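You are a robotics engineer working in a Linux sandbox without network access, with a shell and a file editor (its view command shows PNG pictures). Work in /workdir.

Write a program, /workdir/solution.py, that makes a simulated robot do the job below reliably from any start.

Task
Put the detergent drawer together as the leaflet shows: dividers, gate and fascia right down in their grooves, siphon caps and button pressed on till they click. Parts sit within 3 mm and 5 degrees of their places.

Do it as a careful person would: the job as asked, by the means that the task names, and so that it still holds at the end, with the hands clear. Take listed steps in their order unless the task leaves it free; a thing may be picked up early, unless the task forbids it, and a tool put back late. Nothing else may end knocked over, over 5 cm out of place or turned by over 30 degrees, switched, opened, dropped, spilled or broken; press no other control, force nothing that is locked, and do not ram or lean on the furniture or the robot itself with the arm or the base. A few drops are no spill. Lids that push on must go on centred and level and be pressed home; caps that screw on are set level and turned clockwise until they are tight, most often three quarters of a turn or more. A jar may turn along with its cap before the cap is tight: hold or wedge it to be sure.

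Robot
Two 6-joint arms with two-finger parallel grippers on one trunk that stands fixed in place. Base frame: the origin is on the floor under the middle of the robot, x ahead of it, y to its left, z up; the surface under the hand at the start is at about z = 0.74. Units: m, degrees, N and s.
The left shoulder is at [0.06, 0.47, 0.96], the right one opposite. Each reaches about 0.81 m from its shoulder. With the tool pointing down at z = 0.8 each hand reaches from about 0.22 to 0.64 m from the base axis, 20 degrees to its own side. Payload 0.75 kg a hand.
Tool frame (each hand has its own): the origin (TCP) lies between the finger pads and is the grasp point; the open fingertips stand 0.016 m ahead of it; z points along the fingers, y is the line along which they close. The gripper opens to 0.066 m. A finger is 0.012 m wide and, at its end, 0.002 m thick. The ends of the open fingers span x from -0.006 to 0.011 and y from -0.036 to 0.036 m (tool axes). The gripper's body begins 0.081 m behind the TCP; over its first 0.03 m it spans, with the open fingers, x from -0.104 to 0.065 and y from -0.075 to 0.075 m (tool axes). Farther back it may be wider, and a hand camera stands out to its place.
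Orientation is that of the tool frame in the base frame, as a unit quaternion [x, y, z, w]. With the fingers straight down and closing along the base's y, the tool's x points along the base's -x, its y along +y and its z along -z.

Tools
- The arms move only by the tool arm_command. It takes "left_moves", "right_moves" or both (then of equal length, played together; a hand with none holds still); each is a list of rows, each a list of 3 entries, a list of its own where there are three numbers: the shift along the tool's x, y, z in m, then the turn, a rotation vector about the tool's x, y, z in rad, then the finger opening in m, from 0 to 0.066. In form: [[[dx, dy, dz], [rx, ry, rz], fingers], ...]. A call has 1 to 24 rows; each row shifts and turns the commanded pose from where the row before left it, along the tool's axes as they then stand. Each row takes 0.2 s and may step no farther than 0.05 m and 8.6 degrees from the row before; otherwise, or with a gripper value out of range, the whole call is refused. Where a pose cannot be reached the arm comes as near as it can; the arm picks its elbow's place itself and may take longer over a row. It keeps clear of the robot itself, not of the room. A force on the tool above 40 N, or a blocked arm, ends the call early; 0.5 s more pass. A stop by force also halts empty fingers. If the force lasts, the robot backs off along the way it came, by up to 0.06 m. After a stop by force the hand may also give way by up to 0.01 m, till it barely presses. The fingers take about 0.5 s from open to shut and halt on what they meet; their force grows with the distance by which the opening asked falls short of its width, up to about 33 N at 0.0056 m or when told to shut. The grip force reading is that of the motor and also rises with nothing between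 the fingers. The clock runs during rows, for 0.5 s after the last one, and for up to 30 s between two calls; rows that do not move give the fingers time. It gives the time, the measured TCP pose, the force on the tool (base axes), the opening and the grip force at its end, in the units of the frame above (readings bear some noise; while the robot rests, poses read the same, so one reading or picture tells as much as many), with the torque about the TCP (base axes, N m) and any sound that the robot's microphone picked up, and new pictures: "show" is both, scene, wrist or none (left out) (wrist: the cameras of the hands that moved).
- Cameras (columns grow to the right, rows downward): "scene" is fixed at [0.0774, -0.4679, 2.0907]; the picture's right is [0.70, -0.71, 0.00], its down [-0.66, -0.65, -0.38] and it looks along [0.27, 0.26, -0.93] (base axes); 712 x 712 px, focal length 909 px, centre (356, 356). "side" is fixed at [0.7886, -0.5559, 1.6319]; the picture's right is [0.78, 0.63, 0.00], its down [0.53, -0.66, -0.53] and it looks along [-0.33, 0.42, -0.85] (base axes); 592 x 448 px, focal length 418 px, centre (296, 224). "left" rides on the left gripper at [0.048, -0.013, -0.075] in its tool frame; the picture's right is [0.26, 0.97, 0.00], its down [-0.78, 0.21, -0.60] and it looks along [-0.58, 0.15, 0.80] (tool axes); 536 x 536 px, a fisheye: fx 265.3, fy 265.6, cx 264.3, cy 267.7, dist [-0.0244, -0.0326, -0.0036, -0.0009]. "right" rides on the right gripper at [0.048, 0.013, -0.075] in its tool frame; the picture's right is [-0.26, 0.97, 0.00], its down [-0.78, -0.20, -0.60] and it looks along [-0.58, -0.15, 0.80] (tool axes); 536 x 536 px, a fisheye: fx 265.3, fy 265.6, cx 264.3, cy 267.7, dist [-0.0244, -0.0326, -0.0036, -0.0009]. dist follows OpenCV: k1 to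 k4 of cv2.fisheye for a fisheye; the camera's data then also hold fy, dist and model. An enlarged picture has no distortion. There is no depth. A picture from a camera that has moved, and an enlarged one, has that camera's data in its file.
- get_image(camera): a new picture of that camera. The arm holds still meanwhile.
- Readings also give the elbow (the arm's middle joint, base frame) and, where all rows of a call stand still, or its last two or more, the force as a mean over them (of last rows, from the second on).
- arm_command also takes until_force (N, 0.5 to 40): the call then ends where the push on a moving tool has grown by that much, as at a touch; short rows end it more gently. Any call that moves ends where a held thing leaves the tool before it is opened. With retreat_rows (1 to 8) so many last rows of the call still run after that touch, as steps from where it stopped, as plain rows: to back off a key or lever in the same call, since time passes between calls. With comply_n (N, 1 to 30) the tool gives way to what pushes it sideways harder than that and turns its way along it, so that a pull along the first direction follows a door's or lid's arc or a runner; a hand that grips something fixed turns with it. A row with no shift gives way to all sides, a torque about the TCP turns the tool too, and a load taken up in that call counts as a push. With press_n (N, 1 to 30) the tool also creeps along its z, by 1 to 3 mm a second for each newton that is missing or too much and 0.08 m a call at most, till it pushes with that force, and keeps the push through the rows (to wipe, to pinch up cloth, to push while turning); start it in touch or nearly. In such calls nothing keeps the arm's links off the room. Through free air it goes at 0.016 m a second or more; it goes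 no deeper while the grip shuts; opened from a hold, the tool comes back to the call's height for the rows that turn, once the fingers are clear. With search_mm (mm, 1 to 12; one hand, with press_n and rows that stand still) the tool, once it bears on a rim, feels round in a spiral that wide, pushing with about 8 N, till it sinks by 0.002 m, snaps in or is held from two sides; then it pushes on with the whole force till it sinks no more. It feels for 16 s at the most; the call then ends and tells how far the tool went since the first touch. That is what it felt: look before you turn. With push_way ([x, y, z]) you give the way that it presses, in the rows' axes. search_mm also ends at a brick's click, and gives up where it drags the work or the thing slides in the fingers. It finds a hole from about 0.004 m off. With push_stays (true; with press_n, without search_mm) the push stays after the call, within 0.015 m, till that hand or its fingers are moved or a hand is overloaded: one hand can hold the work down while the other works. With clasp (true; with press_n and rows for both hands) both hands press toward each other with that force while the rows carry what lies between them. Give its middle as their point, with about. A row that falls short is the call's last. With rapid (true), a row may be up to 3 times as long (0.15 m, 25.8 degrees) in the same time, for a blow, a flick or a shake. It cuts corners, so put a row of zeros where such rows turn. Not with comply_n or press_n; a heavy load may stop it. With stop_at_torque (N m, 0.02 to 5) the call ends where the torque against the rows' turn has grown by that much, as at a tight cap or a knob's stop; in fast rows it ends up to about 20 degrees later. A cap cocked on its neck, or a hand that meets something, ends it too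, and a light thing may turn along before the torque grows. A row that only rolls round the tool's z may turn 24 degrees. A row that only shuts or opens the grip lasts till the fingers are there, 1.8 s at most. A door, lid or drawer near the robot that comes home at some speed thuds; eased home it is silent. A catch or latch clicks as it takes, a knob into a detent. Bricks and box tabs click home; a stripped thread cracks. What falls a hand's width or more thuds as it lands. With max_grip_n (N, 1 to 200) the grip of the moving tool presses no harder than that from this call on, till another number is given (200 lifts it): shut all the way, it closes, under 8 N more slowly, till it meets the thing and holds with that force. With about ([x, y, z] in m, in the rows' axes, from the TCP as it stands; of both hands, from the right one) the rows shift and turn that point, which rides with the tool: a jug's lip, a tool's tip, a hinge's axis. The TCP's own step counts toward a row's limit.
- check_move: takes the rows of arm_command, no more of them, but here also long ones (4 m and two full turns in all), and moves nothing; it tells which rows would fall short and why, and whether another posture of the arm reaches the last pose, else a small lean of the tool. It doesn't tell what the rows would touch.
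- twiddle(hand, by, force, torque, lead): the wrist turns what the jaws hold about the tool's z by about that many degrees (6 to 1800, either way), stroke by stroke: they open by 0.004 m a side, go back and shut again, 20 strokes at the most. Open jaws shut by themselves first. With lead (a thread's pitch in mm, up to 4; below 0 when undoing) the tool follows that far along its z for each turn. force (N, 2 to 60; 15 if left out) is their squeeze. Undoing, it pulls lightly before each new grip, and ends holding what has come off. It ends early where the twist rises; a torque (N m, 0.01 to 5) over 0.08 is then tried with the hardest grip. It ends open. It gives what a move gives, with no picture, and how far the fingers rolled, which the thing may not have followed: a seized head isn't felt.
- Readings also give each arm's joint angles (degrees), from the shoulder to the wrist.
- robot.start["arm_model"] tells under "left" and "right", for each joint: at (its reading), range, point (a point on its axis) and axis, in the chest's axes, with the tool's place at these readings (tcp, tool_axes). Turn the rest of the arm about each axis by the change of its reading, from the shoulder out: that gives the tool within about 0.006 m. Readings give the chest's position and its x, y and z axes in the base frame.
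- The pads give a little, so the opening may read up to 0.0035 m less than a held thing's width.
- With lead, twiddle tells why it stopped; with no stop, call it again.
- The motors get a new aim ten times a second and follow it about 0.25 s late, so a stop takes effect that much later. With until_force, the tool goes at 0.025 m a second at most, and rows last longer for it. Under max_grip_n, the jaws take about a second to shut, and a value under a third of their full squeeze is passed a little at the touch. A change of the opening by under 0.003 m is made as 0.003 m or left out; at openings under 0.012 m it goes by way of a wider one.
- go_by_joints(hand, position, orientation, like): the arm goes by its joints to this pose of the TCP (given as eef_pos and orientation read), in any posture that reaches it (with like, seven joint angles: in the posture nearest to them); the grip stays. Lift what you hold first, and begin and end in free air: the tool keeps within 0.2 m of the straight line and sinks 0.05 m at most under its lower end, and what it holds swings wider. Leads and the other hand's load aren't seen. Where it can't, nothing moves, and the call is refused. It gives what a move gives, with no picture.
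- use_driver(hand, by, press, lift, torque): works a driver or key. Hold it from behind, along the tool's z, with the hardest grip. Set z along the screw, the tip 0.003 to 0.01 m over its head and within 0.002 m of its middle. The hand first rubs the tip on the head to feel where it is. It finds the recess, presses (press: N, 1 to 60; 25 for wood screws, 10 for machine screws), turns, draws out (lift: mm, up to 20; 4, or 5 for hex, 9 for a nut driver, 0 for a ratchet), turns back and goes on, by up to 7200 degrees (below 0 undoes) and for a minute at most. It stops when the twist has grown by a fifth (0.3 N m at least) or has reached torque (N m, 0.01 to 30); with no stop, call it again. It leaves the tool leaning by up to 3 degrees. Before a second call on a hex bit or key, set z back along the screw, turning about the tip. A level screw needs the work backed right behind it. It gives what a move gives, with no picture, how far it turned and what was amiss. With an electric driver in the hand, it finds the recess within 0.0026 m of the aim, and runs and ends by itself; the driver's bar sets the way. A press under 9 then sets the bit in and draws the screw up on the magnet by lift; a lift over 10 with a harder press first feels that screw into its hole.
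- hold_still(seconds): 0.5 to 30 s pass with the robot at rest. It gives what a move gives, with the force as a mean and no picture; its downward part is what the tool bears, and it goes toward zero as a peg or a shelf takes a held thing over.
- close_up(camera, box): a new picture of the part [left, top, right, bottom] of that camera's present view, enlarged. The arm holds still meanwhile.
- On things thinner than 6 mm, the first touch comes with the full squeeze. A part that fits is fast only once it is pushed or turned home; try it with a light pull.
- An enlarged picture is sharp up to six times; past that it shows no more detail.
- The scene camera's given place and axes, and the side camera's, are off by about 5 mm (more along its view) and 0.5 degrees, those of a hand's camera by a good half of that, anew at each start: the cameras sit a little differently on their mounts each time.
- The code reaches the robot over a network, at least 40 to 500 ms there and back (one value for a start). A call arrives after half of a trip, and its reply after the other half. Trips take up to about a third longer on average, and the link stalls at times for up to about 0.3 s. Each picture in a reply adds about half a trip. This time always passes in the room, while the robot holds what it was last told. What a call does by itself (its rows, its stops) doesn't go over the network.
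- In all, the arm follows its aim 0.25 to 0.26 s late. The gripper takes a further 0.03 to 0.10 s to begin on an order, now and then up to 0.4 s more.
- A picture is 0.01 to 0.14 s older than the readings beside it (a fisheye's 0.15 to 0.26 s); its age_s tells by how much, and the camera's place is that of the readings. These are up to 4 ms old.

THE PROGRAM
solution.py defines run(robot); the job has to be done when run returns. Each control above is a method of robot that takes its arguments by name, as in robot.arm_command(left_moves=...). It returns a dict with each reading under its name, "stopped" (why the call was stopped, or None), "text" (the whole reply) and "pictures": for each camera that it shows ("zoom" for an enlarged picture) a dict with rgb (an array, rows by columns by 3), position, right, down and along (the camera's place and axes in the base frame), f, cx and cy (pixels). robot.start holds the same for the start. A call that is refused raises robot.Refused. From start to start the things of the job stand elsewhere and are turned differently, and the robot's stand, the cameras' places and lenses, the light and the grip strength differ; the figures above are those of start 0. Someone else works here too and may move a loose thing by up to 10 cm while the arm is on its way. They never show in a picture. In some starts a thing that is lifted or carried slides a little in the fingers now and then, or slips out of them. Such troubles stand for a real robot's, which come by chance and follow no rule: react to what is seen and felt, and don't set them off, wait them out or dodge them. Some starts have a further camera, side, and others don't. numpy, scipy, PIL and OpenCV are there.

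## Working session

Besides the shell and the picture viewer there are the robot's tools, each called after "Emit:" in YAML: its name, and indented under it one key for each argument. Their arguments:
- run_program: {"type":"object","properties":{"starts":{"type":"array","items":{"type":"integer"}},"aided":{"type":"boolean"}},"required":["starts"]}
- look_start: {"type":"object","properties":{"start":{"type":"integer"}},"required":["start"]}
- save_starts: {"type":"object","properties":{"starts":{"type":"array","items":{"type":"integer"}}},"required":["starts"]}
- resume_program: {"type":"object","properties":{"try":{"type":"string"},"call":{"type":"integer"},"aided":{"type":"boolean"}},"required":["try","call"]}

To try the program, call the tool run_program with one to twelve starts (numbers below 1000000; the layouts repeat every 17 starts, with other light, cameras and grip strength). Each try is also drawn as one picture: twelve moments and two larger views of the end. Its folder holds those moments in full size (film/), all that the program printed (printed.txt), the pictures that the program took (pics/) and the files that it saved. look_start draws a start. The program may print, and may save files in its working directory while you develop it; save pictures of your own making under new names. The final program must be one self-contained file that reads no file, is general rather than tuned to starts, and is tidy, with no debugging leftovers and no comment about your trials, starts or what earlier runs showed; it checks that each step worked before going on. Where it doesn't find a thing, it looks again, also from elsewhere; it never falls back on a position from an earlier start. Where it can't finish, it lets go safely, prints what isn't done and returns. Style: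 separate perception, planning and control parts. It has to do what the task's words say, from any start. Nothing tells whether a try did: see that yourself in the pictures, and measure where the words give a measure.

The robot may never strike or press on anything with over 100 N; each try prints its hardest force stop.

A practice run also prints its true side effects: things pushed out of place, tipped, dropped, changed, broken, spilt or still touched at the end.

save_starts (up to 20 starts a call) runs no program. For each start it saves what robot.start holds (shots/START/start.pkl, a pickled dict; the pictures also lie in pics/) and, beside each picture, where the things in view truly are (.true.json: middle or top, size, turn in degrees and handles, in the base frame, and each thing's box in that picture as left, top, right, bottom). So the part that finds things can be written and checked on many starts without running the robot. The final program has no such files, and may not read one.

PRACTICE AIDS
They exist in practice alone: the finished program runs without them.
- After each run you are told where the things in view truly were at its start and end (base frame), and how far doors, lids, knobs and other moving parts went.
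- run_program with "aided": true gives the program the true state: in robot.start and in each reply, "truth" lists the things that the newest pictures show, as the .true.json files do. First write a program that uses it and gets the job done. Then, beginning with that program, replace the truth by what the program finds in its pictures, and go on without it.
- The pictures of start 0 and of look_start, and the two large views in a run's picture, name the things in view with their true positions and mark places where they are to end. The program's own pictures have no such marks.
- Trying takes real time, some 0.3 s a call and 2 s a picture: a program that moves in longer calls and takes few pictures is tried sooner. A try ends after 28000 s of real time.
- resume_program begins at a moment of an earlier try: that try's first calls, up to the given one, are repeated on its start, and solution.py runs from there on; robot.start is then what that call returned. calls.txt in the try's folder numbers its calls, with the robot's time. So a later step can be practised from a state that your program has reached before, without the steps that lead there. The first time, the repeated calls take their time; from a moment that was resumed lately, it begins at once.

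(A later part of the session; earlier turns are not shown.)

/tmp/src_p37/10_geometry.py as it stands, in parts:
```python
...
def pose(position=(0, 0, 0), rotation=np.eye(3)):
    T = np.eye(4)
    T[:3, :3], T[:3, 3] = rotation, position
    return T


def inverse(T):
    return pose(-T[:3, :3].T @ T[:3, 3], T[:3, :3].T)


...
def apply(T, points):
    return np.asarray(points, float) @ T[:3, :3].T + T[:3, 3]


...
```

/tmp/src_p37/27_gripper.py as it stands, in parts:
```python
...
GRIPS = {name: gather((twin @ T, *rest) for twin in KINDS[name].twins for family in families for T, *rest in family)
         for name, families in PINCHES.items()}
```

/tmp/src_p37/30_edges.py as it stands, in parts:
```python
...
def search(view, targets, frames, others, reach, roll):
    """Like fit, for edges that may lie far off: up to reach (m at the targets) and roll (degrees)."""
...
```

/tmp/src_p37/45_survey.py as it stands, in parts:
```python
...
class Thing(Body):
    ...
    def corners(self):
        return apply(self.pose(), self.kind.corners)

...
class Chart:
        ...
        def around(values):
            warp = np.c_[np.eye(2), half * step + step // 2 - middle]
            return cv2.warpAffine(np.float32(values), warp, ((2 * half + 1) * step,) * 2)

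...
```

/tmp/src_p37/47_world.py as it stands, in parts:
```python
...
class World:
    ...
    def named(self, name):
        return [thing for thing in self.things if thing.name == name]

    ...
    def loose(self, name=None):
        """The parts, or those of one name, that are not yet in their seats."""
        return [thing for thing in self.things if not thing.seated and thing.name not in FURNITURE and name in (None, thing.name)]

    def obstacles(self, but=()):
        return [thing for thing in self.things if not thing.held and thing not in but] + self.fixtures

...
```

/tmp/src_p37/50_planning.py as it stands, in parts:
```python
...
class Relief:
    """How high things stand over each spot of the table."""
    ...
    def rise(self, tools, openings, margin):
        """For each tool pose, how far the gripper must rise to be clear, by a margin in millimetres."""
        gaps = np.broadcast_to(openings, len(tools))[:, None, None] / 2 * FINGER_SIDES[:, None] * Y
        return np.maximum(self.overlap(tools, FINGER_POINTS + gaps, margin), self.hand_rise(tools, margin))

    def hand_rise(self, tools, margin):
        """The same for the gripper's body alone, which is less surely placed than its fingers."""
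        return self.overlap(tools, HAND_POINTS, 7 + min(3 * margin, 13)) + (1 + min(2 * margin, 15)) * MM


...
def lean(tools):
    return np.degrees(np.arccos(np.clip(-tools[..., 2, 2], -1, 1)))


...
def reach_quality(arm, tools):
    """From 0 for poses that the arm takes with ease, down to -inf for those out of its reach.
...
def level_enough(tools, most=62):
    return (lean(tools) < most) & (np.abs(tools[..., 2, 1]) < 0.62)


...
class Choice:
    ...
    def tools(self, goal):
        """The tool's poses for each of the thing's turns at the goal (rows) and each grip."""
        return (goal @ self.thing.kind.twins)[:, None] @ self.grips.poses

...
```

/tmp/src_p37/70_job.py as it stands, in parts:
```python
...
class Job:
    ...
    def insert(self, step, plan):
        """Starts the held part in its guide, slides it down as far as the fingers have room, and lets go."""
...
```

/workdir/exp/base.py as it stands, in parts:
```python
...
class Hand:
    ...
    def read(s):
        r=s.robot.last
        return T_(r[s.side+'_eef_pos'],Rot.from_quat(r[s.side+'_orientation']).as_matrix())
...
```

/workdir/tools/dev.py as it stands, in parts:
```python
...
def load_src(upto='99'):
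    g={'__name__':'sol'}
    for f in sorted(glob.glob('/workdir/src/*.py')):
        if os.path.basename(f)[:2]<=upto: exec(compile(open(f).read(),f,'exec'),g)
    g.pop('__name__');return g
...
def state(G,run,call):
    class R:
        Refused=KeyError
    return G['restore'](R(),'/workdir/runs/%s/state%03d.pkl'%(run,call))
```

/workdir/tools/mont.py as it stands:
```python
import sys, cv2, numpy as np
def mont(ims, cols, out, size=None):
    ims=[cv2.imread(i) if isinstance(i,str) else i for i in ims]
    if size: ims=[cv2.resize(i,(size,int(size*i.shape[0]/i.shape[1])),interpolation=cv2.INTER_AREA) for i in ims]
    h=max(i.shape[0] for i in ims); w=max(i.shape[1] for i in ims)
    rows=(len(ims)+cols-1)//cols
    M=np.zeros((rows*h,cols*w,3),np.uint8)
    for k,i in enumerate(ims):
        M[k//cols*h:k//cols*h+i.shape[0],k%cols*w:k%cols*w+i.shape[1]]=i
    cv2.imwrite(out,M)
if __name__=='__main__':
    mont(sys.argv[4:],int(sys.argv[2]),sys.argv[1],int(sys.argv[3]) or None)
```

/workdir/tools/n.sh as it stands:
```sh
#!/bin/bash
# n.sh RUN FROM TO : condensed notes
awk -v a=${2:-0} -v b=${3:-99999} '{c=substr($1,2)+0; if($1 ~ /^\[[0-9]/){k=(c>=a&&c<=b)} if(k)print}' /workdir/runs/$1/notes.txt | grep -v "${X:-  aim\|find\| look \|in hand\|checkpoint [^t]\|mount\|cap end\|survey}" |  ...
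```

Emit:
run_program:
  starts: [0,10,3,6,12,14]

```text
start 0: the program ran to its end; ended at 1514 s after 558 calls; force stops 0; side effects: none; picture: runs/051_start0/film.png
truly, at the start (base frame, m): detergent drawer middle [0.49, -0.169, 0.764], turned 8.0 degrees; long divider middle [0.589, -0.429, 0.771], turned -89.0 degrees; short divider middle [0.52, 0.149, 0.771], turned -93.0 degrees; short divider middle [0.517, 0.084, 0.771], turned -93.0 degrees; liquid gate middle [0.408, 0.121, 0.776], turned -93.0 degrees; softener cover middle [0.509, -0.43, 0.759], turned -89.0 degrees; drawer fascia middle [0.473, 0.219, 0.784], turned -93.0 degrees; siphon cap middle [0.454, -0.34, 0.757], turned 35.0 degrees; siphon cap middle [0.428, -0.386, 0.757], turned -33.0 degrees; release button middle [0.367, -0.494, 0.748], turned -157.0 degrees; divider board middle [0.47, 0.156, 0.75], turned -93.0 degrees; siphon board middle [0.504, -0.43, 0.751], turned -89.0 degrees; drawer leaflet middle [0.742, -0.03, 0.873], turned -88.0 degrees
truly, at the end (base frame, m): detergent drawer middle [0.369, -0.096, 0.764], turned -102.0 degrees; long divider middle [0.369, -0.096, 0.766], turned -102.0 degrees; short divider middle [0.389, -0.139, 0.766], turned 78.0 degrees; short divider middle [0.404, -0.067, 0.766], turned 78.0 degrees; liquid gate middle [0.343, -0.081, 0.771], turned -102.0 degrees; softener cover middle [0.509, -0.43, 0.759], turned -89.0 degrees; drawer fascia middle [0.393, 0.019, 0.775], turned -102.0 degrees; siphon cap middle [0.455, -0.341, 0.757], turned -54.0 degrees; siphon cap middle [0.429, -0.385, 0.757], turned 58.0 degrees; release button middle [0.367, -0.494, 0.748], turned -157.0 degrees
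DROP long divider 3/12
DROP long divider 7/8
DROP fascia 0/5
DROP fascia 3/4
DROP fascia 0/4

start 10: the program ran to its end; ended at 1445 s after 569 calls; force stops 0; side effects: none; picture: runs/051_start10/film.png
truly, at the start (base frame, m): detergent drawer middle [0.51, 0.023, 0.764], turned -89.0 degrees; long divider middle [0.557, -0.276, 0.771], turned -102.0 degrees; short divider middle [0.539, 0.27, 0.771], turned -90.0 degrees; short divider middle [0.539, 0.205, 0.771], turned -90.0 degrees; liquid gate middle [0.429, 0.238, 0.776], turned -90.0 degrees; softener cover middle [0.478, -0.259, 0.759], turned -102.0 degrees; drawer fascia middle [0.49, 0.338, 0.784], turned -90.0 degrees; siphon cap middle [0.399, -0.202, 0.757], turned 140.0 degrees; siphon cap middle [0.404, -0.243, 0.769], turned -102.0 degrees; release button middle [0.357, -0.31, 0.757], turned -87.0 degrees; divider board middle [0.489, 0.275, 0.75], turned -90.0 degrees; siphon board middle [0.473, -0.258, 0.751], turned -102.0 degrees; drawer leaflet middle [0.744, 0.02, 0.873], turned -94.0 degrees
truly, at the end (base frame, m): detergent drawer middle [0.406, 0.013, 0.764], turned -91.0 degrees; long divider middle [0.448, 0.006, 0.788], turned -91.0 degrees; short divider middle [0.539, 0.27, 0.771], turned -90.0 degrees; short divider middle [0.575, 0.204, 0.771], turned -90.0 degrees; liquid gate middle [0.429, 0.238, 0.776], turned -90.0 degrees; softener cover middle [0.479, -0.259, 0.759], turned -102.0 degrees; drawer fascia middle [0.409, 0.131, 0.775], turned -91.0 degrees; siphon cap middle [0.399, -0.204, 0.757], turned -125.0 degrees; siphon cap middle [0.405, -0.244, 0.769], turned -102.0 degrees; release button middle [0.357, -0.31, 0.757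], turned -88.0 degrees
DROP long divider 4/11
DROP long divider 5/6
the long divider is not where it was
the long divider is not where it was
there is no way to get the long divider to its place
there is no way to get the long divider to its place
the long divider is not where it was
the long divider is not where it was
there is no way to get the long divider to its place
GAVE UP long divider
DROP fascia 0/10
DROP fascia 11/12
DROP fascia 1/12

start 3: the program ran to its end; ended at 1524 s after 616 calls; force stops 0; side effects: none; picture: runs/051_start3/film.png
truly, at the start (base frame, m): detergent drawer middle [0.459, -0.142, 0.764], turned 178.0 degrees; long divider middle [0.556, -0.439, 0.771], turned -91.0 degrees; short divider middle [0.535, 0.117, 0.771], turned -90.0 degrees; short divider middle [0.535, 0.052, 0.771], turned -90.0 degrees; liquid gate middle [0.425, 0.084, 0.776], turned -90.0 degrees; softener cover middle [0.476, -0.437, 0.759], turned -91.0 degrees; drawer fascia middle [0.556, 0.274, 0.775], turned 97.0 degrees; siphon cap middle [0.356, -0.342, 0.757], turned -94.0 degrees; siphon cap middle [0.366, -0.424, 0.757], turned -126.0 degrees; release button middle [0.445, -0.557, 0.757], turned -63.0 degrees; divider board middle [0.485, 0.122, 0.75], turned -90.0 degrees; siphon board middle [0.471, -0.437, 0.751], turned -91.0 degrees; drawer leaflet middle [0.734, -0.198, 0.873], turned -90.0 degrees
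truly, at the end (base frame, m): detergent drawer middle [0.415, -0.144, 0.764], turned -91.0 degrees; long divider middle [0.415, -0.144, 0.766], turned -91.0 degrees; short divider middle [0.444, -0.108, 0.766], turned 89.0 degrees; short divider middle [0.442, -0.182, 0.766], turned 89.0 degrees; liquid gate middle [0.333, 0.186, 0.741], turned 147.0 degrees; softener cover middle [0.476, -0.437, 0.759], turned -91.0 degrees; drawer fascia middle [0.417, -0.026, 0.775], turned -91.0 degrees; siphon cap middle [0.358, -0.343, 0.757], turned -13.0 degrees; siphon cap middle [0.367, -0.425, 0.757], turned -43.0 degrees; release button middle [0.445, -0.557, 0.757], turned -63.0 degrees
DROP long divider 13/33
DROP long divider 9/24
the gate is not the right way round in the fingers
the gate is not where it was
there is no way to get the gate to its place
there is no way to get the gate to its place
there is no way to get the gate to its place
there is no way to get the gate to its place
there is no way to get the gate to its place
there is no way to get the gate to its place
there is no way to get the gate to its place
GAVE UP gate
DROP fascia 0/45
DROP fascia 0/45
DROP fascia 0/45

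start 6: the program ran to its end; ended at 1169 s after 535 calls; force stops 0; side effects: none; picture: runs/051_start6/film.png
truly, at the start (base frame, m): detergent drawer middle [0.455, -0.014, 0.764], turned -157.0 degrees; long divider middle [0.521, -0.377, 0.771], turned 84.0 degrees; short divider middle [0.533, 0.214, 0.771], turned -90.0 degrees; short divider middle [0.533, 0.149, 0.771], turned -90.0 degrees; liquid gate middle [0.423, 0.181, 0.776], turned -90.0 degrees; softener cover middle [0.472, -0.316, 0.759], turned -100.0 degrees; drawer fascia middle [0.508, 0.247, 0.784], turned 95.0 degrees; siphon cap middle [0.376, -0.264, 0.757], turned -16.0 degrees; siphon cap middle [0.4, -0.333, 0.757], turned -97.0 degrees; release button middle [0.382, -0.404, 0.757], turned -134.0 degrees; divider board middle [0.483, 0.219, 0.75], turned -90.0 degrees; siphon board middle [0.467, -0.315, 0.751], turned -100.0 degrees
truly, at the end (base frame, m): detergent drawer middle [0.426, -0.038, 0.764], turned -86.0 degrees; long divider middle [0.427, -0.038, 0.766], turned -86.0 degrees; short divider middle [0.458, -0.074, 0.766], turned -85.0 degrees; short divider middle [0.452, 0.0, 0.766], turned -85.0 degrees; liquid gate middle [0.397, -0.03, 0.771], turned 94.0 degrees; softener cover middle [0.472, -0.316, 0.759], turned -100.0 degrees; drawer fascia middle [0.417, 0.08, 0.775], turned -86.0 degrees; siphon cap middle [0.377, -0.263, 0.757], turned 50.0 degrees; siphon cap middle [0.398, -0.332, 0.757], turned 160.0 degrees; release button middle [0.382, -0.404, 0.757], turned -150.0 degrees
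DROP long divider 0/14
DROP long divider 0/14
DROP fascia 0/7
DROP fascia 4/7
DROP fascia 1/3

start 12: the program ran to its end; ended at 1151 s after 530 calls; force stops 0; side effects: none; picture: runs/051_start12/film.png
truly, at the start (base frame, m): detergent drawer middle [0.432, -0.045, 0.764], turned -161.0 degrees; long divider middle [0.51, -0.375, 0.771], turned -97.0 degrees; short divider middle [0.455, 0.22, 0.771], turned -96.0 degrees; short divider middle [0.448, 0.155, 0.771], turned -96.0 degrees; liquid gate middle [0.342, 0.199, 0.776], turned -96.0 degrees; softener cover middle [0.431, -0.366, 0.759], turned -97.0 degrees; drawer fascia middle [0.412, 0.292, 0.784], turned -96.0 degrees; siphon cap middle [0.393, -0.26, 0.757], turned -11.0 degrees; siphon cap middle [0.311, -0.288, 0.756], turned 157.0 degrees; release button middle [0.346, -0.476, 0.757], turned -44.0 degrees; divider board middle [0.406, 0.23, 0.75], turned -96.0 degrees; siphon board middle [0.426, -0.365, 0.751], turned -97.0 degrees; yellow t-shirt middle [0.675, 0.464, 0.775], its own corners (two of the hem, then the upper outer ends) [[0.68, 0.544, 0.742], [0.698, 0.468, 0.741], [0.577, 0.447, 0.741], [0.748, 0.524, 0.743]], the middle of its top edge [0.622, 0.372, 0.742], 17% lying open
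truly, at the end (base frame, m): detergent drawer middle [0.37, -0.042, 0.764], turned -91.0 degrees; long divider middle [0.371, -0.042, 0.766], turned -91.0 degrees; short divider middle [0.398, -0.081, 0.766], turned 88.0 degrees; short divider middle [0.399, -0.007, 0.766], turned -92.0 degrees; liquid gate middle [0.343, -0.032, 0.771], turned 89.0 degrees; softener cover middle [0.431, -0.366, 0.759], turned -97.0 degrees; drawer fascia middle [0.373, 0.075, 0.775], turned -91.0 degrees; siphon cap middle [0.394, -0.259, 0.757], turned 6.0 degrees; siphon cap middle [0.311, -0.288, 0.756], turned 156.0 degrees; release button middle [0.346, -0.476, 0.757], turned -44.0 degrees
DROP long divider 0/35
DROP long divider 4/18
the short divider is not where it was
DROP fascia 2/5
DROP fascia 2/4
DROP fascia 1/2

start 14: the program ran to its end; ended at 1714 s after 675 calls; force stops 0; side effects: dd front on the floor; picture: runs/051_start14/film.png
truly, at the start (base frame, m): detergent drawer middle [0.561, -0.127, 0.764], turned -165.0 degrees; long divider middle [0.629, -0.443, 0.771], turned -94.0 degrees; short divider middle [0.591, 0.116, 0.771], turned -92.0 degrees; short divider middle [0.589, 0.051, 0.771], turned -92.0 degrees; liquid gate middle [0.48, 0.086, 0.776], turned -92.0 degrees; softener cover middle [0.549, -0.437, 0.759], turned -94.0 degrees; drawer fascia middle [0.566, 0.29, 0.754], turned 67.0 degrees; siphon cap middle [0.41, -0.364, 0.748], turned 176.0 degrees; siphon cap middle [0.473, -0.431, 0.769], turned -94.0 degrees; release button middle [0.518, -0.584, 0.748], turned -16.0 degrees; siphon board middle [0.544, -0.437, 0.751], turned -94.0 degrees; divider board middle [0.541, 0.122, 0.75], turned -92.0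 degrees
truly, at the end (base frame, m): detergent drawer middle [0.454, -0.073, 0.764], turned -5.0 degrees; long divider middle [0.455, -0.073, 0.766], turned -5.0 degrees; short divider middle [0.421, -0.041, 0.766], turned 175.0 degrees; short divider middle [0.495, -0.048, 0.766], turned 175.0 degrees; liquid gate middle [0.442, -0.1, 0.771], turned 175.0 degrees; softener cover middle [0.549, -0.437, 0.759], turned -94.0 degrees; drawer fascia middle [0.111, 0.302, 0.009], turned -10.0 degrees; siphon cap middle [0.41, -0.364, 0.748], turned 176.0 degrees; siphon cap middle [0.473, -0.431, 0.769], turned -94.0 degrees; release button middle [0.518, -0.584, 0.748], turned -16.0 degrees
DROP long divider 27/39
DROP long divider 11/22
the fascia is not where it was
DROP fascia 10/22
DROP fascia 1/15
the fascia is not where it was
there is no way to get the fascia to its place
there is no way to get the fascia to its place
the fascia is not where it was
the fascia is not where it was
there is no way to get the fascia to its place
GAVE UP fascia
```

```bash
cd /workdir; grep -n "TROUBLE" runs/051_start3/notes.txt | head -20; grep -n "next gate" runs/051_start3/notes.txt | head -3
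```

```text
37:[39 96s] TROUBLE DROP long divider 13/33
67:[69 178s] TROUBLE DROP long divider 9/24
289:[292 732s] TROUBLE the gate is not the right way round in the fingers
308:[315 808s] TROUBLE the gate is not where it was
324:[332 855s] TROUBLE there is no way to get the gate to its place
339:[345 866s] TROUBLE there is no way to get the gate to its place
353:[353 866s] TROUBLE there is no way to get the gate to its place
366:[361 866s] TROUBLE there is no way to get the gate to its place
381:[372 866s] TROUBLE there is no way to get the gate to its place
396:[383 866s] TROUBLE there is no way to get the gate to its place
411:[391 866s] TROUBLE there is no way to get the gate to its place
450:[433 1114s] TROUBLE DROP fascia 0/45
493:[489 1251s] TROUBLE DROP fascia 0/45
522:[524 1332s] TROUBLE DROP fascia 0/45
245:[250 630s] next gate -4.3 -4.3 best -2.3
301:[305 759s] next gate None -inf best -inf
323:[332 855s] next gate None -inf best -inf
```

```bash
cd /workdir && X="  aim\|checkpoint [^t]\|mount\|cap end\|find [^g]" W=220 tools/n.sh 051_start3 250 350; cat tools/v.sh
```

```text
[250 630s] look 59 [ 0.75 0.63 0.36 -0.12 -0.04 0.03] drawe:0.78 divid:0.58 sipho:0.72 cap:0.37 long :0.62 short:0.53 short:0.45
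[250 630s] off seat short divider 0.53 [-0.05 -0.02 1.09] 1.135
[250 630s] next gate -4.3 -4.3 best -2.3
[255 652s] look 60 [ 0.3 -1.5 -0.26 -0.17 0.01 -0.11] drawe:0.61 divid:0.71 gate:0.62 long :0.57 fasci:0.79 short:0.58
[255 652s] take gate left -4.45 lean 44.0 [-6.93 0. 44.97] 0.003 0.013
[258 659s] look 61 [-0.58 0.35 0.07 0.03 -0.03 0.09] drawe:0.82 divid:0.68 gate:0.54
[260 662s] look 62 [ 0.78 0. -0.46 -0.08 -0.15 -0.07] drawe:0.75 divid:0.69 gate:0.47
[262 666s] gripped [-0.76 -0.24 -1.49] 0.002
[265 669s] in hand [0. 0. 0. 0. 0. 0.]
[265 669s] look 63 [-0.17 -0.32 -0.59 -0.06 -0.13 -0.01] drawe:0.70 divid:0.73 gate:0.54 long :0.47 fasci:0.76 short:0.56
[269 688s] in hand [0. 0. 0. 0. 0. 0.]
[269 688s] look 64 [ 0.71 0.82 -0.06 -0.24 -0.02 0.2 ] drawe:0.76 sipho:0.56 gate:0.69
[269 688s] rel [-0.24 -7.59 30.39 -0.2 -7.4 34.83] 17.5
[269 688s] try 1 [ 0. 26.5 0. ] False
[271 692s] look 65 [ 0.05 0.13 0.19 -0.09 -0.07 -0.22] drawe:0.80 sipho:0.69 gate:0.68
[271 692s] rel [-0.65 -8.07 4.23 -0.82 -7.91 8.4 ] 2.3
[275 700s] look 66 [ 0.19 0.21 0.01 -0.04 -0.01 0.06] drawe:0.80 sipho:0.66 gate:0.67
[275 700s] rel [ 0.12 -7.21 6.16 0.02 -6.98 11.13] 0.5
[277 704s] in hand [0. 0. 0. 0. 0. 0.]
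[277 704s] look 67 [-0.63 -0.23 -0.21 -0.06 0.07 0.03] drawe:0.80 sipho:0.73 gate:0.56 cap:0.70
[277 704s] rel [-1.65 2.25 -3.22 -1.75 2.54 2.29] 2.9
[279 707s] look 68 [ 0.08 -0.08 -0.39 0.03 0.03 0.03] drawe:0.79 sipho:0.76 gate:0.52 cap:0.71
[279 707s] rel [-1.08 2.86 -3.44 -0.59 3.15 2.11] 3.1
[281 709s] look 69 [-0.12 0.1 0.14 0.01 0.16 -0. ] drawe:0.80 sipho:0.73 gate:0.62 cap:0.70
[281 709s] rel [-1.41 2.54 -4.07 -0.53 2.75 0.55] 2.4
[283 711s] look 70 [ 0.03 -0.03 -0.21 -0.04 -0.04 -0.02] drawe:0.81 sipho:0.72 gate:0.58 cap:0.70
[283 711s] rel [-1.3 2.56 -4.58 -0.48 2.65 -1.58] 2.2
[283 711s] down 0.000
[285 716s] in hand [0. 0. 0. 0. 0. 0.]
[285 716s] look 71 [ 0.26 0.09 0.02 -0.07 0.11 0.13] drawe:0.85 sipho:0.75 gate:0.23 cap:0.71
[285 716s] rel [ -0.76 -11.57 -22.98 -0.89 -11.55 -21.65] 27.5
[290 732s] look 72 [-0.61 1.98 -0.41 -0.13 0.37 0.23] drawe:0.59 divid:0.75 gate:0.05 long :0.66 fasci:0.47 short:0.61
[291 732s] in hand [0. 0. 0. 0. 0. 0.]
[291 732s] look 73 [ 1.99 -0.19 -0.93 0.02 0.23 -0.12] drawe:0.74 gate:0.24
[292 732s] look 74 [ 1.82 -2. -0.2 -0. -0.01 -0.01] drawe:0.74 gate:0.24 long :0.00 short:0.00
[292 732s] watched [ 4.96 -0.79 -3.91 -0.11 -28.35 -2.13] [ -1. -9. -11. -12. -12. -13. -13. -13. -14. -14. -15. -23.]
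[292 732s] rel [-0.66 30.63 29.81 0.25 22.25 58.4 ] 21.0
[292 732s] TROUBLE the gate is not the right way round in the fingers
[292 732s] checkpoint trouble
[305 759s] survey [('drawer', (0.73)), ('long divider', 0.0), ('short divider', 0.0), ('short divider', 0.0), ('divider board', (0.72)), ('siphon board', (0.65)), ('leaflet', (0.45)), ('gate', (0.24)), ('cover', (0.82)),
[305 759s] next gate None -inf best -inf
[305 759s] set down at [0.37 0.19 0.76] [-0.5 0. 0.87]
[309 797s] in hand [0. 0. 0. 0. 0. 0.]
[309 797s] look 75 [ 0.36 -1.94 0.53 -0.13 -0.14 0.3 ] drawe:0.78 divid:0.84 gate:0.64
[315 808s] look 76 [-0.59 0.59 0.18 -0.17 -0.26 -0.04] drawe:0.71 long :0.52 short:0.65 divid:0.86 gate:0.12
[315 808s] TROUBLE the gate is not where it was
[315 808s] checkpoint trouble
[329 821s] find gate 0.72 [0.33 0.19 0.74] [ 0.01 1. -0.04]
[329 821s] survey [('drawer', (0.72)), ('long divider', (0.52)), ('short divider', (0.6)), ('short divider', (0.65)), ('divider board', (0.72)), ('siphon board', (0.62)), ('leaflet', (0.47)), ('cover', (0.77)), ('gate', 
[332 855s] look 77 [ 0.43 -0.14 -0.19 0.04 0.01 0.12] drawe:0.71 long :0.65 short:0.72 divid:0.75 sipho:0.71 cover:0.53 gate:0.01
[332 855s] off seat gate 0.01 [-0.03 0.02 0.71] 0.721
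[332 855s] next gate None -inf best -inf
[332 855s] TROUBLE there is no way to get the gate to its place
[332 855s] checkpoint trouble
[345 866s] find gate 0.72 [0.33 0.19 0.74] [ 0.01 1. -0.04]
[345 866s] survey [('drawer', (0.72)), ('long divider', (0.65)), ('short divider', (0.38)), ('short divider', (0.72)), ('divider board', (0.72)), ('siphon board', (0.62)), ('leaflet', (0.62)), ('cover', (0.77)), ('gate',
[345 866s] next gate None -inf best -inf
[345 866s] TROUBLE there is no way to get the gate to its place
[345 866s] checkpoint trouble
#!/bin/bash
# v.sh RUN COLS SIZE n1 n2d ...
cd /workdir; r=$1; c=$2; s=$3; shift 3; rm -f view/a.png; f=""
for n in "$@"; do k=${n%d}; d=""; [ $k != $n ] && d=d; f="$f $(printf runs/$r/look%03d$d.jpg $k)"; done
python3 tools/mont.py view/a.png $c $s $f
```

```bash
cd /workdir && tools/v.sh 051_start3 4 480 66 67 68 69 70 71 73 75
```

```text
(no output)
```

View /workdir/view/a.png

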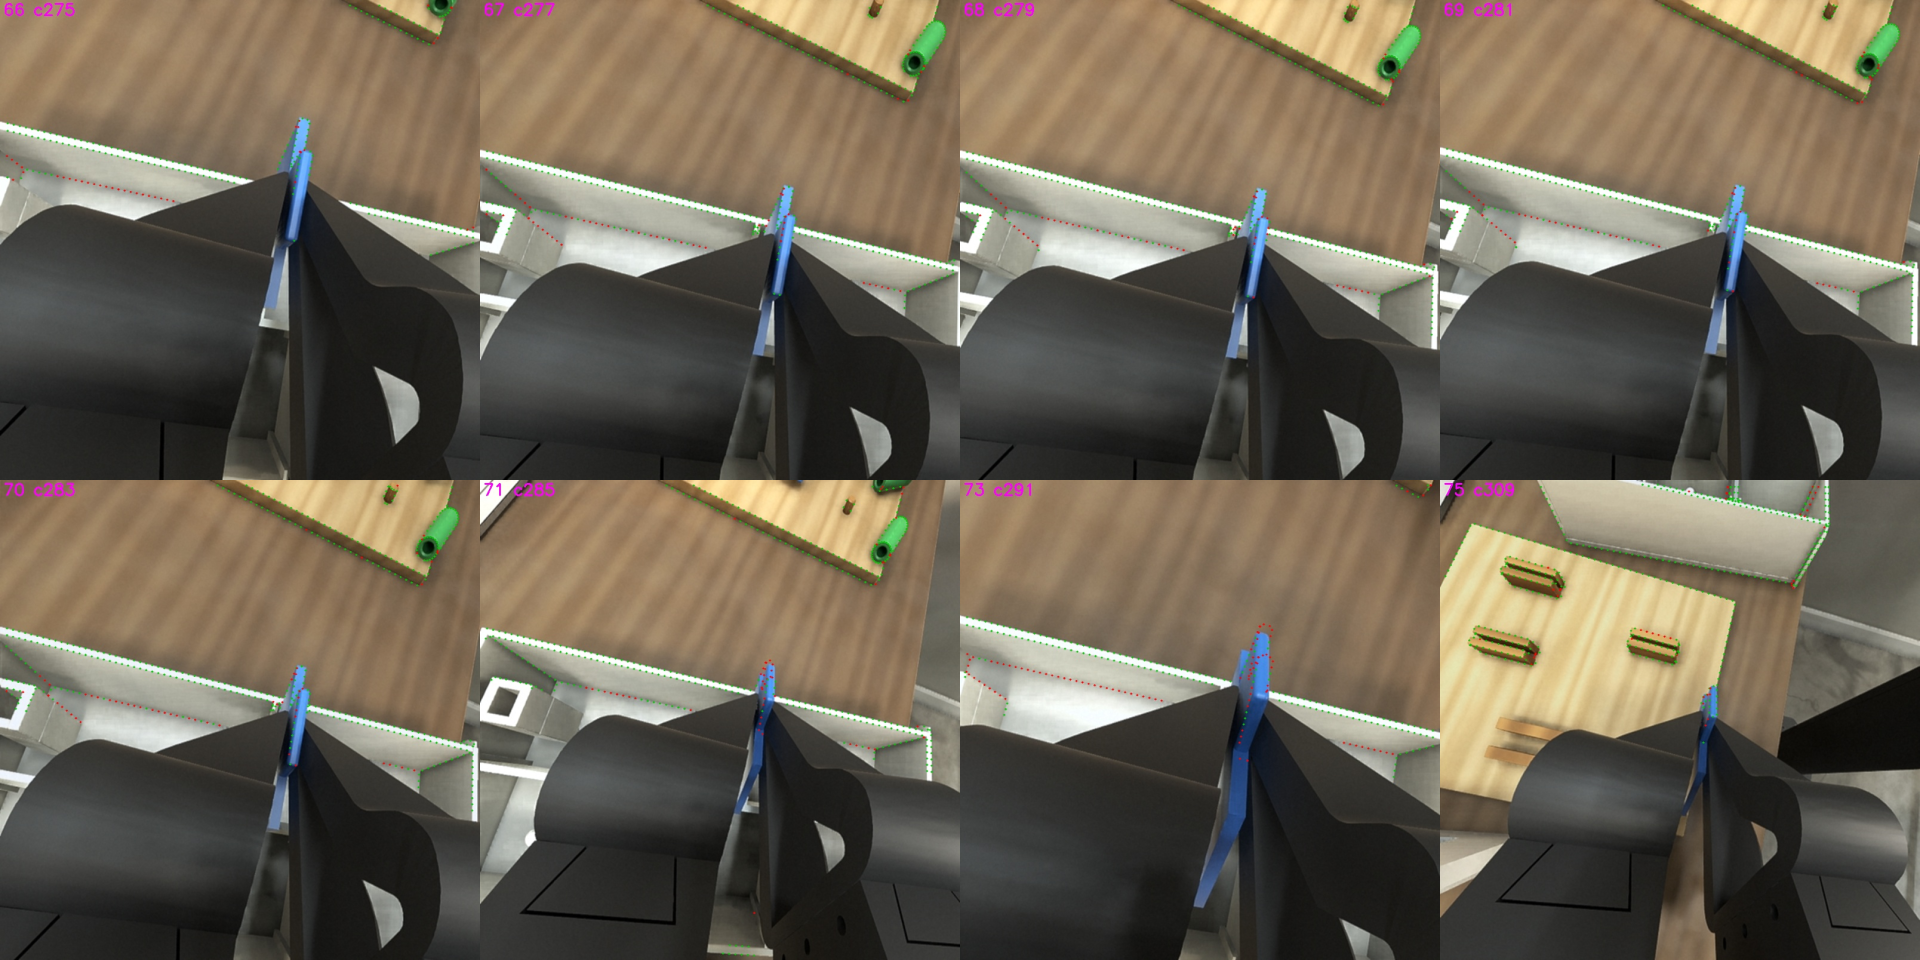

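```bash
cd /workdir && cat > /tmp/desc.py <<'EOF'
import sys,glob,re,numpy as np
np.set_printoptions(precision=1,suppress=True,linewidth=200)
from collections import Counter
C=Counter()
for f in sorted(sum([glob.glob('runs/%s_*/notes.txt'%p) for p in sys.argv[1:]],[])):
    L=open(f).read().splitlines();name=None;rels=[];lean=0
    for i,l in enumerate(L):
        m=re.search(r'\] take (\w+ ?\w*) (left|right) \S+ lean (\S+)',l)
        if m: name=m.group(1);lean=m.group(3)
        if '] try ' in l: rels=[]
        m=re.search(r'\] rel \[(.*)\]',l)
        if m: rels.append(np.array(m.group(1).split(),float))
        if '] down ' in l and name not in('cap','button','cover'):
            nxt=[x for x in L[i+1:i+14] if 'checkpoint released' in x or '] try ' in x or 'TROUBLE' in x]
            ok=bool(nxt) and 'released' in nxt[0];C[name,ok]+=1
            after=[x for x in L[i+1:i+8] if '] rel ' in x]
            a=np.array(re.search(r'rel \[(.*)\]',after[0]).group(1).split(),float) if after else None
            if not ok or (name=='gate' and '-v' in sys.argv): print(f[5:-10],l.split()[0],name,lean,ok,rels[-1],a)
print(C)
EOF
python3 /tmp/desc.py 038 039 045 047 049 051 -v
```

```text
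038_start55 [160 gate 8.0 True [-0.2  0.1 -6.9  0.3 -0.1 -2.7] [ -0.5   0.8 -43.3   0.    0.8 -43.1]
038_start62 [236 gate 15.0 True [-0.2  0.  -6.9 -0.1  0.2 -2.6] [ -0.8   0.4 -42.1  -0.1   0.5 -42.5]
038_start67 [173 gate 38.0 True [-0.7 -0.7 -7.8 -0.5 -0.5 -3. ] [  0.3   0.1 -42.8   0.3   0.1 -42.8]
038_start69 [153 gate 23.0 True [-0.6  1.3 -7.7 -0.9  1.1 -3.2] [  0.2   0.6 -43.8   0.3   0.6 -43.9]
038_start74 [247 gate 15.0 True [-0.8  0.7 -6.6 -0.2  0.5 -2. ] [ -0.6   0.1 -42.3  -0.5   0.1 -42.5]
038_start80 [209 gate 7.0 True [-0.3  1.1 -7.2  0.   0.8 -1.8] [ -0.3   0.7 -43.2  -0.2   0.7 -43.1]
038_start81 [158 gate 8.0 True [-0.   1.7 -6.3  0.4  1.5 -1.8] [ -0.2   0.5 -42.5  -0.    0.5 -42.1]
038_start82 [388 gate 44.0 True [ 0.6  2.  -8.3  1.3  1.8 -3.3] [  0.2   0.2 -42.    0.1   0.2 -43.3]
039_start100 [157 gate 44.0 True [-1.2 -1.3 -9.6 -0.9 -1.1 -5.1] [ -0.3  -0.4 -43.4   0.   -0.4 -43.8]
039_start101 [112 short divider 15.0 False [ 0.1 -2.3 -8.1  0.  -2.7 -1.8] [  2.3 -12.5 -12.1  -0.3 -12.6 -13.2]
039_start101 [151 short divider 15.0 False [-2.1 -0.9 -9.  -1.9 -1.1 -4.1] [  0.9 -12.1 -16.7  -1.8 -12.2 -17.2]
039_start101 [182 short divider 15.0 False [ 2.8 -2.9 -8.6  2.6 -3.2 -3.1] [  4.  -12.8 -15.6   1.2 -12.9 -15.9]
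039_start86 [178 gate 8.0 True [-0.4 -0.4 -6.4  0.1 -0.2 -1.7] [ -0.1  -0.  -43.8   0.3  -0.  -43.5]
039_start89 [166 gate 7.0 True [ 0.1  0.6 -7.9  0.5  0.3 -2.8] [ -0.2   0.7 -41.8  -0.5   0.7 -42.5]
039_start92 [155 gate 22.0 True [-1.1  0.4 -8.  -1.2  0.1 -2.6] [ -0.3   0.2 -43.3  -0.5   0.2 -43.6]
039_start96 [188 gate 30.0 True [ 1.  -2.  -7.4  1.4 -1.7 -2.3] [  0.2  -1.6 -44.2   0.4  -1.6 -44.1]
039_start97 [259 gate 3.0 True [-0.2  0.2 -6.4  0.1  0.4 -2.5] [ -0.2  -0.  -43.7   0.1  -0.  -43.4]
039_start98 [160 gate 0.0 True [-0.1  0.5 -7.  -0.2  0.2 -2.3] [ -0.4  -0.  -42.9  -0.3  -0.  -42.8]
045_start103 [197 gate 8.0 True [-0.2  0.1 -7.6  0.4  0.3 -3.6] [ -0.1  -0.  -43.4   0.2  -0.  -43.3]
045_start106 [178 gate 1.0 True [-0.2  0.6 -6.7  0.8  0.4 -1.5] [ -0.4   0.9 -42.8   0.1   0.9 -42.5]
045_start108 [216 gate 23.0 True [-0.4 -0.2 -8.2  0.6  0.  -3.6] [  0.    0.7 -43.8  -0.2   0.7 -44. ]
045_start109 [186 gate 22.0 True [-0.4  0.4 -7.8 -0.6  0.2 -3.1] [ -0.7  -0.2 -43.5  -0.7  -0.2 -44.2]
045_start113 [207 gate 23.0 True [-1.2  0.7 -6.6 -1.6  0.5 -1.6] [ -0.5  -0.1 -43.1  -0.5  -0.1 -43. ]
045_start114 [283 gate 7.0 True [-0.4  0.9 -7.1 -0.2  0.6 -1.6] [ -0.5   1.2 -44.5   0.    1.2 -44.4]
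045_start117 [202 gate 37.0 True [ 0.5  0.4 -7.7  0.6  0.6 -3.1] [  0.2   0.7 -43.5   0.3   0.7 -43.8]
045_start118 [192 gate 37.0 True [ 0.  -0.1 -8.3  0.2  0.  -4.1] [  0.3   0.3 -43.5  -0.    0.3 -43.4]
047_start120 [208 gate 14.0 True [ 0.2 -0.2 -7.8  0.3 -0.  -3.8] [  0.1   0.8 -41.3   0.4   0.8 -41.9]
047_start121 [180 gate 23.0 True [-0.6  0.1 -7.6 -0.   0.3 -3. ] [ -0.5   0.6 -44.6  -0.5   0.6 -44.8]
047_start122 [197 gate 37.0 True [ 0.1  0.2 -7.1  1.1  0.  -2.9] [  0.4  -0.  -43.9   0.6  -0.1 -42.1]
047_start123 [165 gate 1.0 True [ 0.1  1.  -7.2  1.1  0.8 -2.3] [ -0.6   1.1 -43.   -0.2   1.1 -42.9]
047_start124 [248 gate 44.0 True [ 0.6  0.4 -9.   1.1  0.2 -4.2] [  0.8   0.1 -42.7   0.7   0.1 -42.6]
047_start125 [185 gate 22.0 True [-0.4 -0.1 -7.6  0.5  0.1 -3.7] [  0.2   0.8 -42.7   0.5   0.8 -43.2]
047_start126 [152 gate 38.0 True [-1.6 -1.5 -9.5 -1.  -1.3 -4.3] [ -0.2  -0.2 -42.2  -0.2  -0.2 -42.1]
047_start127 [323 gate 1.0 True [-0.1  0.4 -6.7 -0.6  0.2 -2.4] [  0.1   0.2 -42.4   0.2   0.2 -43. ]
049_start128 [202 gate 15.0 True [-0.5  0.6 -8.4 -0.8  0.4 -4.6] [  0.1   0.  -40.6   0.1   0.  -40.8]
049_start130 [184 gate 31.0 True [ 0.1 -1.7 -7.2  0.6 -1.5 -2.5] [  0.3  -1.6 -43.3   0.5  -1.6 -43. ]
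049_start131 [162 gate 2.0 True [-0.2 -0.4 -7.1  0.3 -0.2 -2.4] [ -0.2  -0.  -43.2  -0.3  -0.  -43.1]
049_start132 [153 gate 1.0 True [-0.6  1.2 -7.7 -0.2  0.9 -2.4] [ -0.8   1.1 -41.5  -0.8   1.1 -41. ]
049_start133 [205 gate 45.0 True [ 0.7  0.6 -8.6  0.5  0.3 -3.1] [ -0.    0.8 -43.   -0.2   0.8 -42.3]
049_start134 [166 gate 45.0 True [-0.4 -0.7 -7.3 -0.  -0.6 -3.5] [ -0.3  -0.6 -44.5   0.   -0.6 -45. ]
049_start135 [175 gate 38.0 True [ -0.9  -1.1 -10.1  -0.4  -0.8  -4.1] [  0.1  -1.6 -35.8   0.7  -1.6 -35.1]
051_start0 [403 gate 30.0 True [-0.9  2.7 -7.1 -0.8  2.5 -2.3] [ -0.7   1.9 -42.7  -0.7   1.9 -42.5]
051_start12 [296 gate 7.0 True [-0.6  1.7 -7.8 -0.2  1.4 -2. ] [ -0.2   0.3 -42.8  -0.2   0.3 -42.7]
051_start14 [290 gate 38.0 True [-0.8 -0.1 -8.3 -0.2  0.1 -3.7] [  0.5  -0.2 -42.1   0.6  -0.2 -42.4]
051_start3 [283 gate 44.0 False [-1.3  2.6 -4.6 -0.5  2.6 -1.6] [ -0.8 -11.6 -23.   -0.9 -11.6 -21.6]
051_start6 [122 long divider 30.0 False [ 1.7 -0.4 -7.7  1.7  0.4 -4.2] [ -0.4   4.6 -40.2  -0.4   6.1 -40.9]
051_start6 [143 long divider 30.0 False [ 2.4  1.1 -7.5  2.5  0.1 -2.5] [ -0.7   5.9 -41.8  -0.6   4.8 -35.6]
051_start6 [167 long divider 30.0 False [-2.1 -1.5 -8.9 -2.  -1.2 -2.2] [-12.4   5.9 -44.5  -7.6   5.4   1.2]
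051_start6 [307 gate 22.0 True [-0.1  0.3 -6.6  0.   0.2 -2.5] [ -0.1   0.1 -43.   -0.4   0.1 -43.3]
Counter({('short divider', True): 85, ('long divider', True): 44, ('gate', True): 42, ('fascia', True): 40, ('short divider', False): 3, ('long divider', False): 3, ('drawer', True): 1, ('gate', False): 1})
```

```bash
cd /workdir && export OMP_NUM_THREADS=1 OPENBLAS_NUM_THREADS=1 && cat > /tmp/t2.py <<'EOF'
import sys,time;sys.path.insert(0,'tools')
from dev import *
G=load_src();globals().update(G)
run,call='051_start3',332
J,ex=state(G,run,call);w=J.world
t=w.loose('gate')[0];print(np.round(t.pose(),3))
grips=GRIPS[t.name];tools=t.pose()@grips.poses;bodies=w.obstacles();with_it=Relief(bodies);around=Relief([b for b in bodies if b is not t])
le=level_enough(tools)
wide=grips.widths+grips.rooms
a=with_it.rise(tools,wide,1);b=around.rise(tools,grips.widths,1);h=with_it.hand_rise(tools,1)
for k in np.flatnonzero(le): print(k,(grips.poses[k][:3,3]*1000).round(),grips.widths[k],lean(tools[k]).round(),(a[k]*1000).round(1),(b[k]*1000).round(1),(h[k]*1000).round(1),[float(reach_quality(arm,tools[k][None])[0].round(1)) for arm in J.arms])
print(apply(inverse(w.named('divider board')[0].pose()),t.corners()).round(3))
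EOF
python3 /tmp/t2.py 2>&1 | cut -c1-160
```

```text
[[-0.06 -0.04 -1.    0.36]
 [-1.    0.01  0.06  0.19]
 [ 0.01  1.   -0.04  0.74]
 [ 0.    0.    0.    1.  ]]
40 [ 0. 15. 49.] 0.022 2.0 4.5 4.5 -50.9 [-0.5, -inf]
41 [ 0. 15. 43.] 0.022 2.0 4.5 4.5 -51.1 [-0.0, -inf]
42 [ 0. 16. 45.] 0.022 28.0 4.4 4.3 -25.4 [-0.3, -inf]
43 [ 0. 14. 40.] 0.022 28.0 4.3 4.3 -17.2 [-0.3, -inf]
44 [ 0. 14. 52.] 0.022 32.0 4.3 4.3 -26.2 [-inf, -inf]
45 [ 0. 16. 47.] 0.022 32.0 4.4 4.3 -27.5 [-inf, -inf]
46 [ 0. 16. 42.] 0.022 35.0 4.4 4.3 -13.6 [-0.5, -inf]
47 [ 0. 13. 38.] 0.022 35.0 4.3 4.3 1.3 [-0.5, -inf]
48 [ 0. 13. 54.] 0.022 40.0 4.3 4.3 -7.5 [-inf, -inf]
49 [ 0. 16. 50.] 0.022 40.0 4.4 4.3 -15.3 [-inf, -inf]
50 [ 0. 16. 40.] 0.022 43.0 4.4 4.3 -1.3 [-0.8, -inf]
51 [ 0. 12. 36.] 0.022 43.0 20.2 20.2 20.2 [-0.9, -inf]
52 [ 0. 12. 56.] 0.022 47.0 11.5 11.5 11.5 [-inf, -inf]
53 [ 0. 16. 52.] 0.022 47.0 4.4 4.3 -2.8 [-inf, -inf]
54 [ 0. 15. 38.] 0.022 50.0 11.4 11.4 11.4 [-1.9, -inf]
55 [ 0. 10. 35.] 0.022 50.0 39.2 39.2 39.2 [-2.2, -inf]
56 [ 0. 10. 57.] 0.022 55.0 30.5 30.5 30.5 [-inf, -inf]
57 [ 0. 15. 54.] 0.022 55.0 9.9 9.9 9.9 [-inf, -inf]
58 [ 0. 15. 34.] 0.053 2.0 4.1 4.0 -51.5 [-0.0, -inf]
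59 [ 0. 15. 28.] 0.053 2.0 4.1 4.0 -45.1 [-0.0, -inf]
60 [ 0. 16. 30.] 0.053 28.0 3.9 3.9 -26.0 [-0.3, -inf]
61 [ 0. 14. 25.] 0.053 28.0 3.9 3.8 -17.8 [-0.3, -inf]
62 [ 0. 14. 37.] 0.053 32.0 3.9 3.8 -26.8 [-inf, -inf]
63 [ 0. 16. 32.] 0.053 32.0 3.9 3.9 -28.1 [-2.4, -inf]
64 [ 0. 16. 27.] 0.053 35.0 3.9 3.9 -14.2 [-0.5, -inf]
65 [ 0. 13. 23.] 0.053 35.0 3.9 3.8 0.7 [-0.5, -inf]
66 [ 0. 13. 39.] 0.053 40.0 3.9 3.8 -8.1 [-inf, -inf]
67 [ 0. 16. 35.] 0.053 40.0 3.9 3.9 -15.9 [-3.1, -inf]
68 [ 0. 16. 25.] 0.053 43.0 3.9 3.9 -1.9 [-1.0, -inf]
69 [ 0. 12. 21.] 0.053 43.0 19.6 19.6 19.6 [-1.2, -inf]
70 [ 0. 12. 41.] 0.053 47.0 11.0 11.0 11.0 [-inf, -inf]
71 [ 0. 16. 37.] 0.053 47.0 4.0 3.9 -3.4 [-inf, -inf]
72 [ 0. 15. 23.] 0.053 50.0 10.8 10.8 10.8 [-2.4, -inf]
73 [ 0. 10. 20.] 0.053 50.0 38.6 38.6 38.6 [-2.8, -inf]
74 [ 0. 10. 42.] 0.053 55.0 29.9 29.9 29.9 [-inf, -inf]
75 [ 0. 15. 39.] 0.053 55.0 9.3 9.3 9.3 [-inf, -inf]
[[-0.09 -0.12 -0.  ]
 [-0.09 -0.17 -0.  ]
 [-0.09 -0.12  0.  ]
 [-0.09 -0.17 -0.  ]
 [-0.04 -0.13 -0.  ]
 [-0.04 -0.17 -0.  ]
 [-0.04 -0.13  0.  ]
 [-0.04 -0.17 -0.  ]
 [-0.08 -0.18 -0.01]
 [-0.08 -0.18 -0.  ]
 [-0.06 -0.18 -0.01]
 [-0.06 -0.18 -0.  ]]
```

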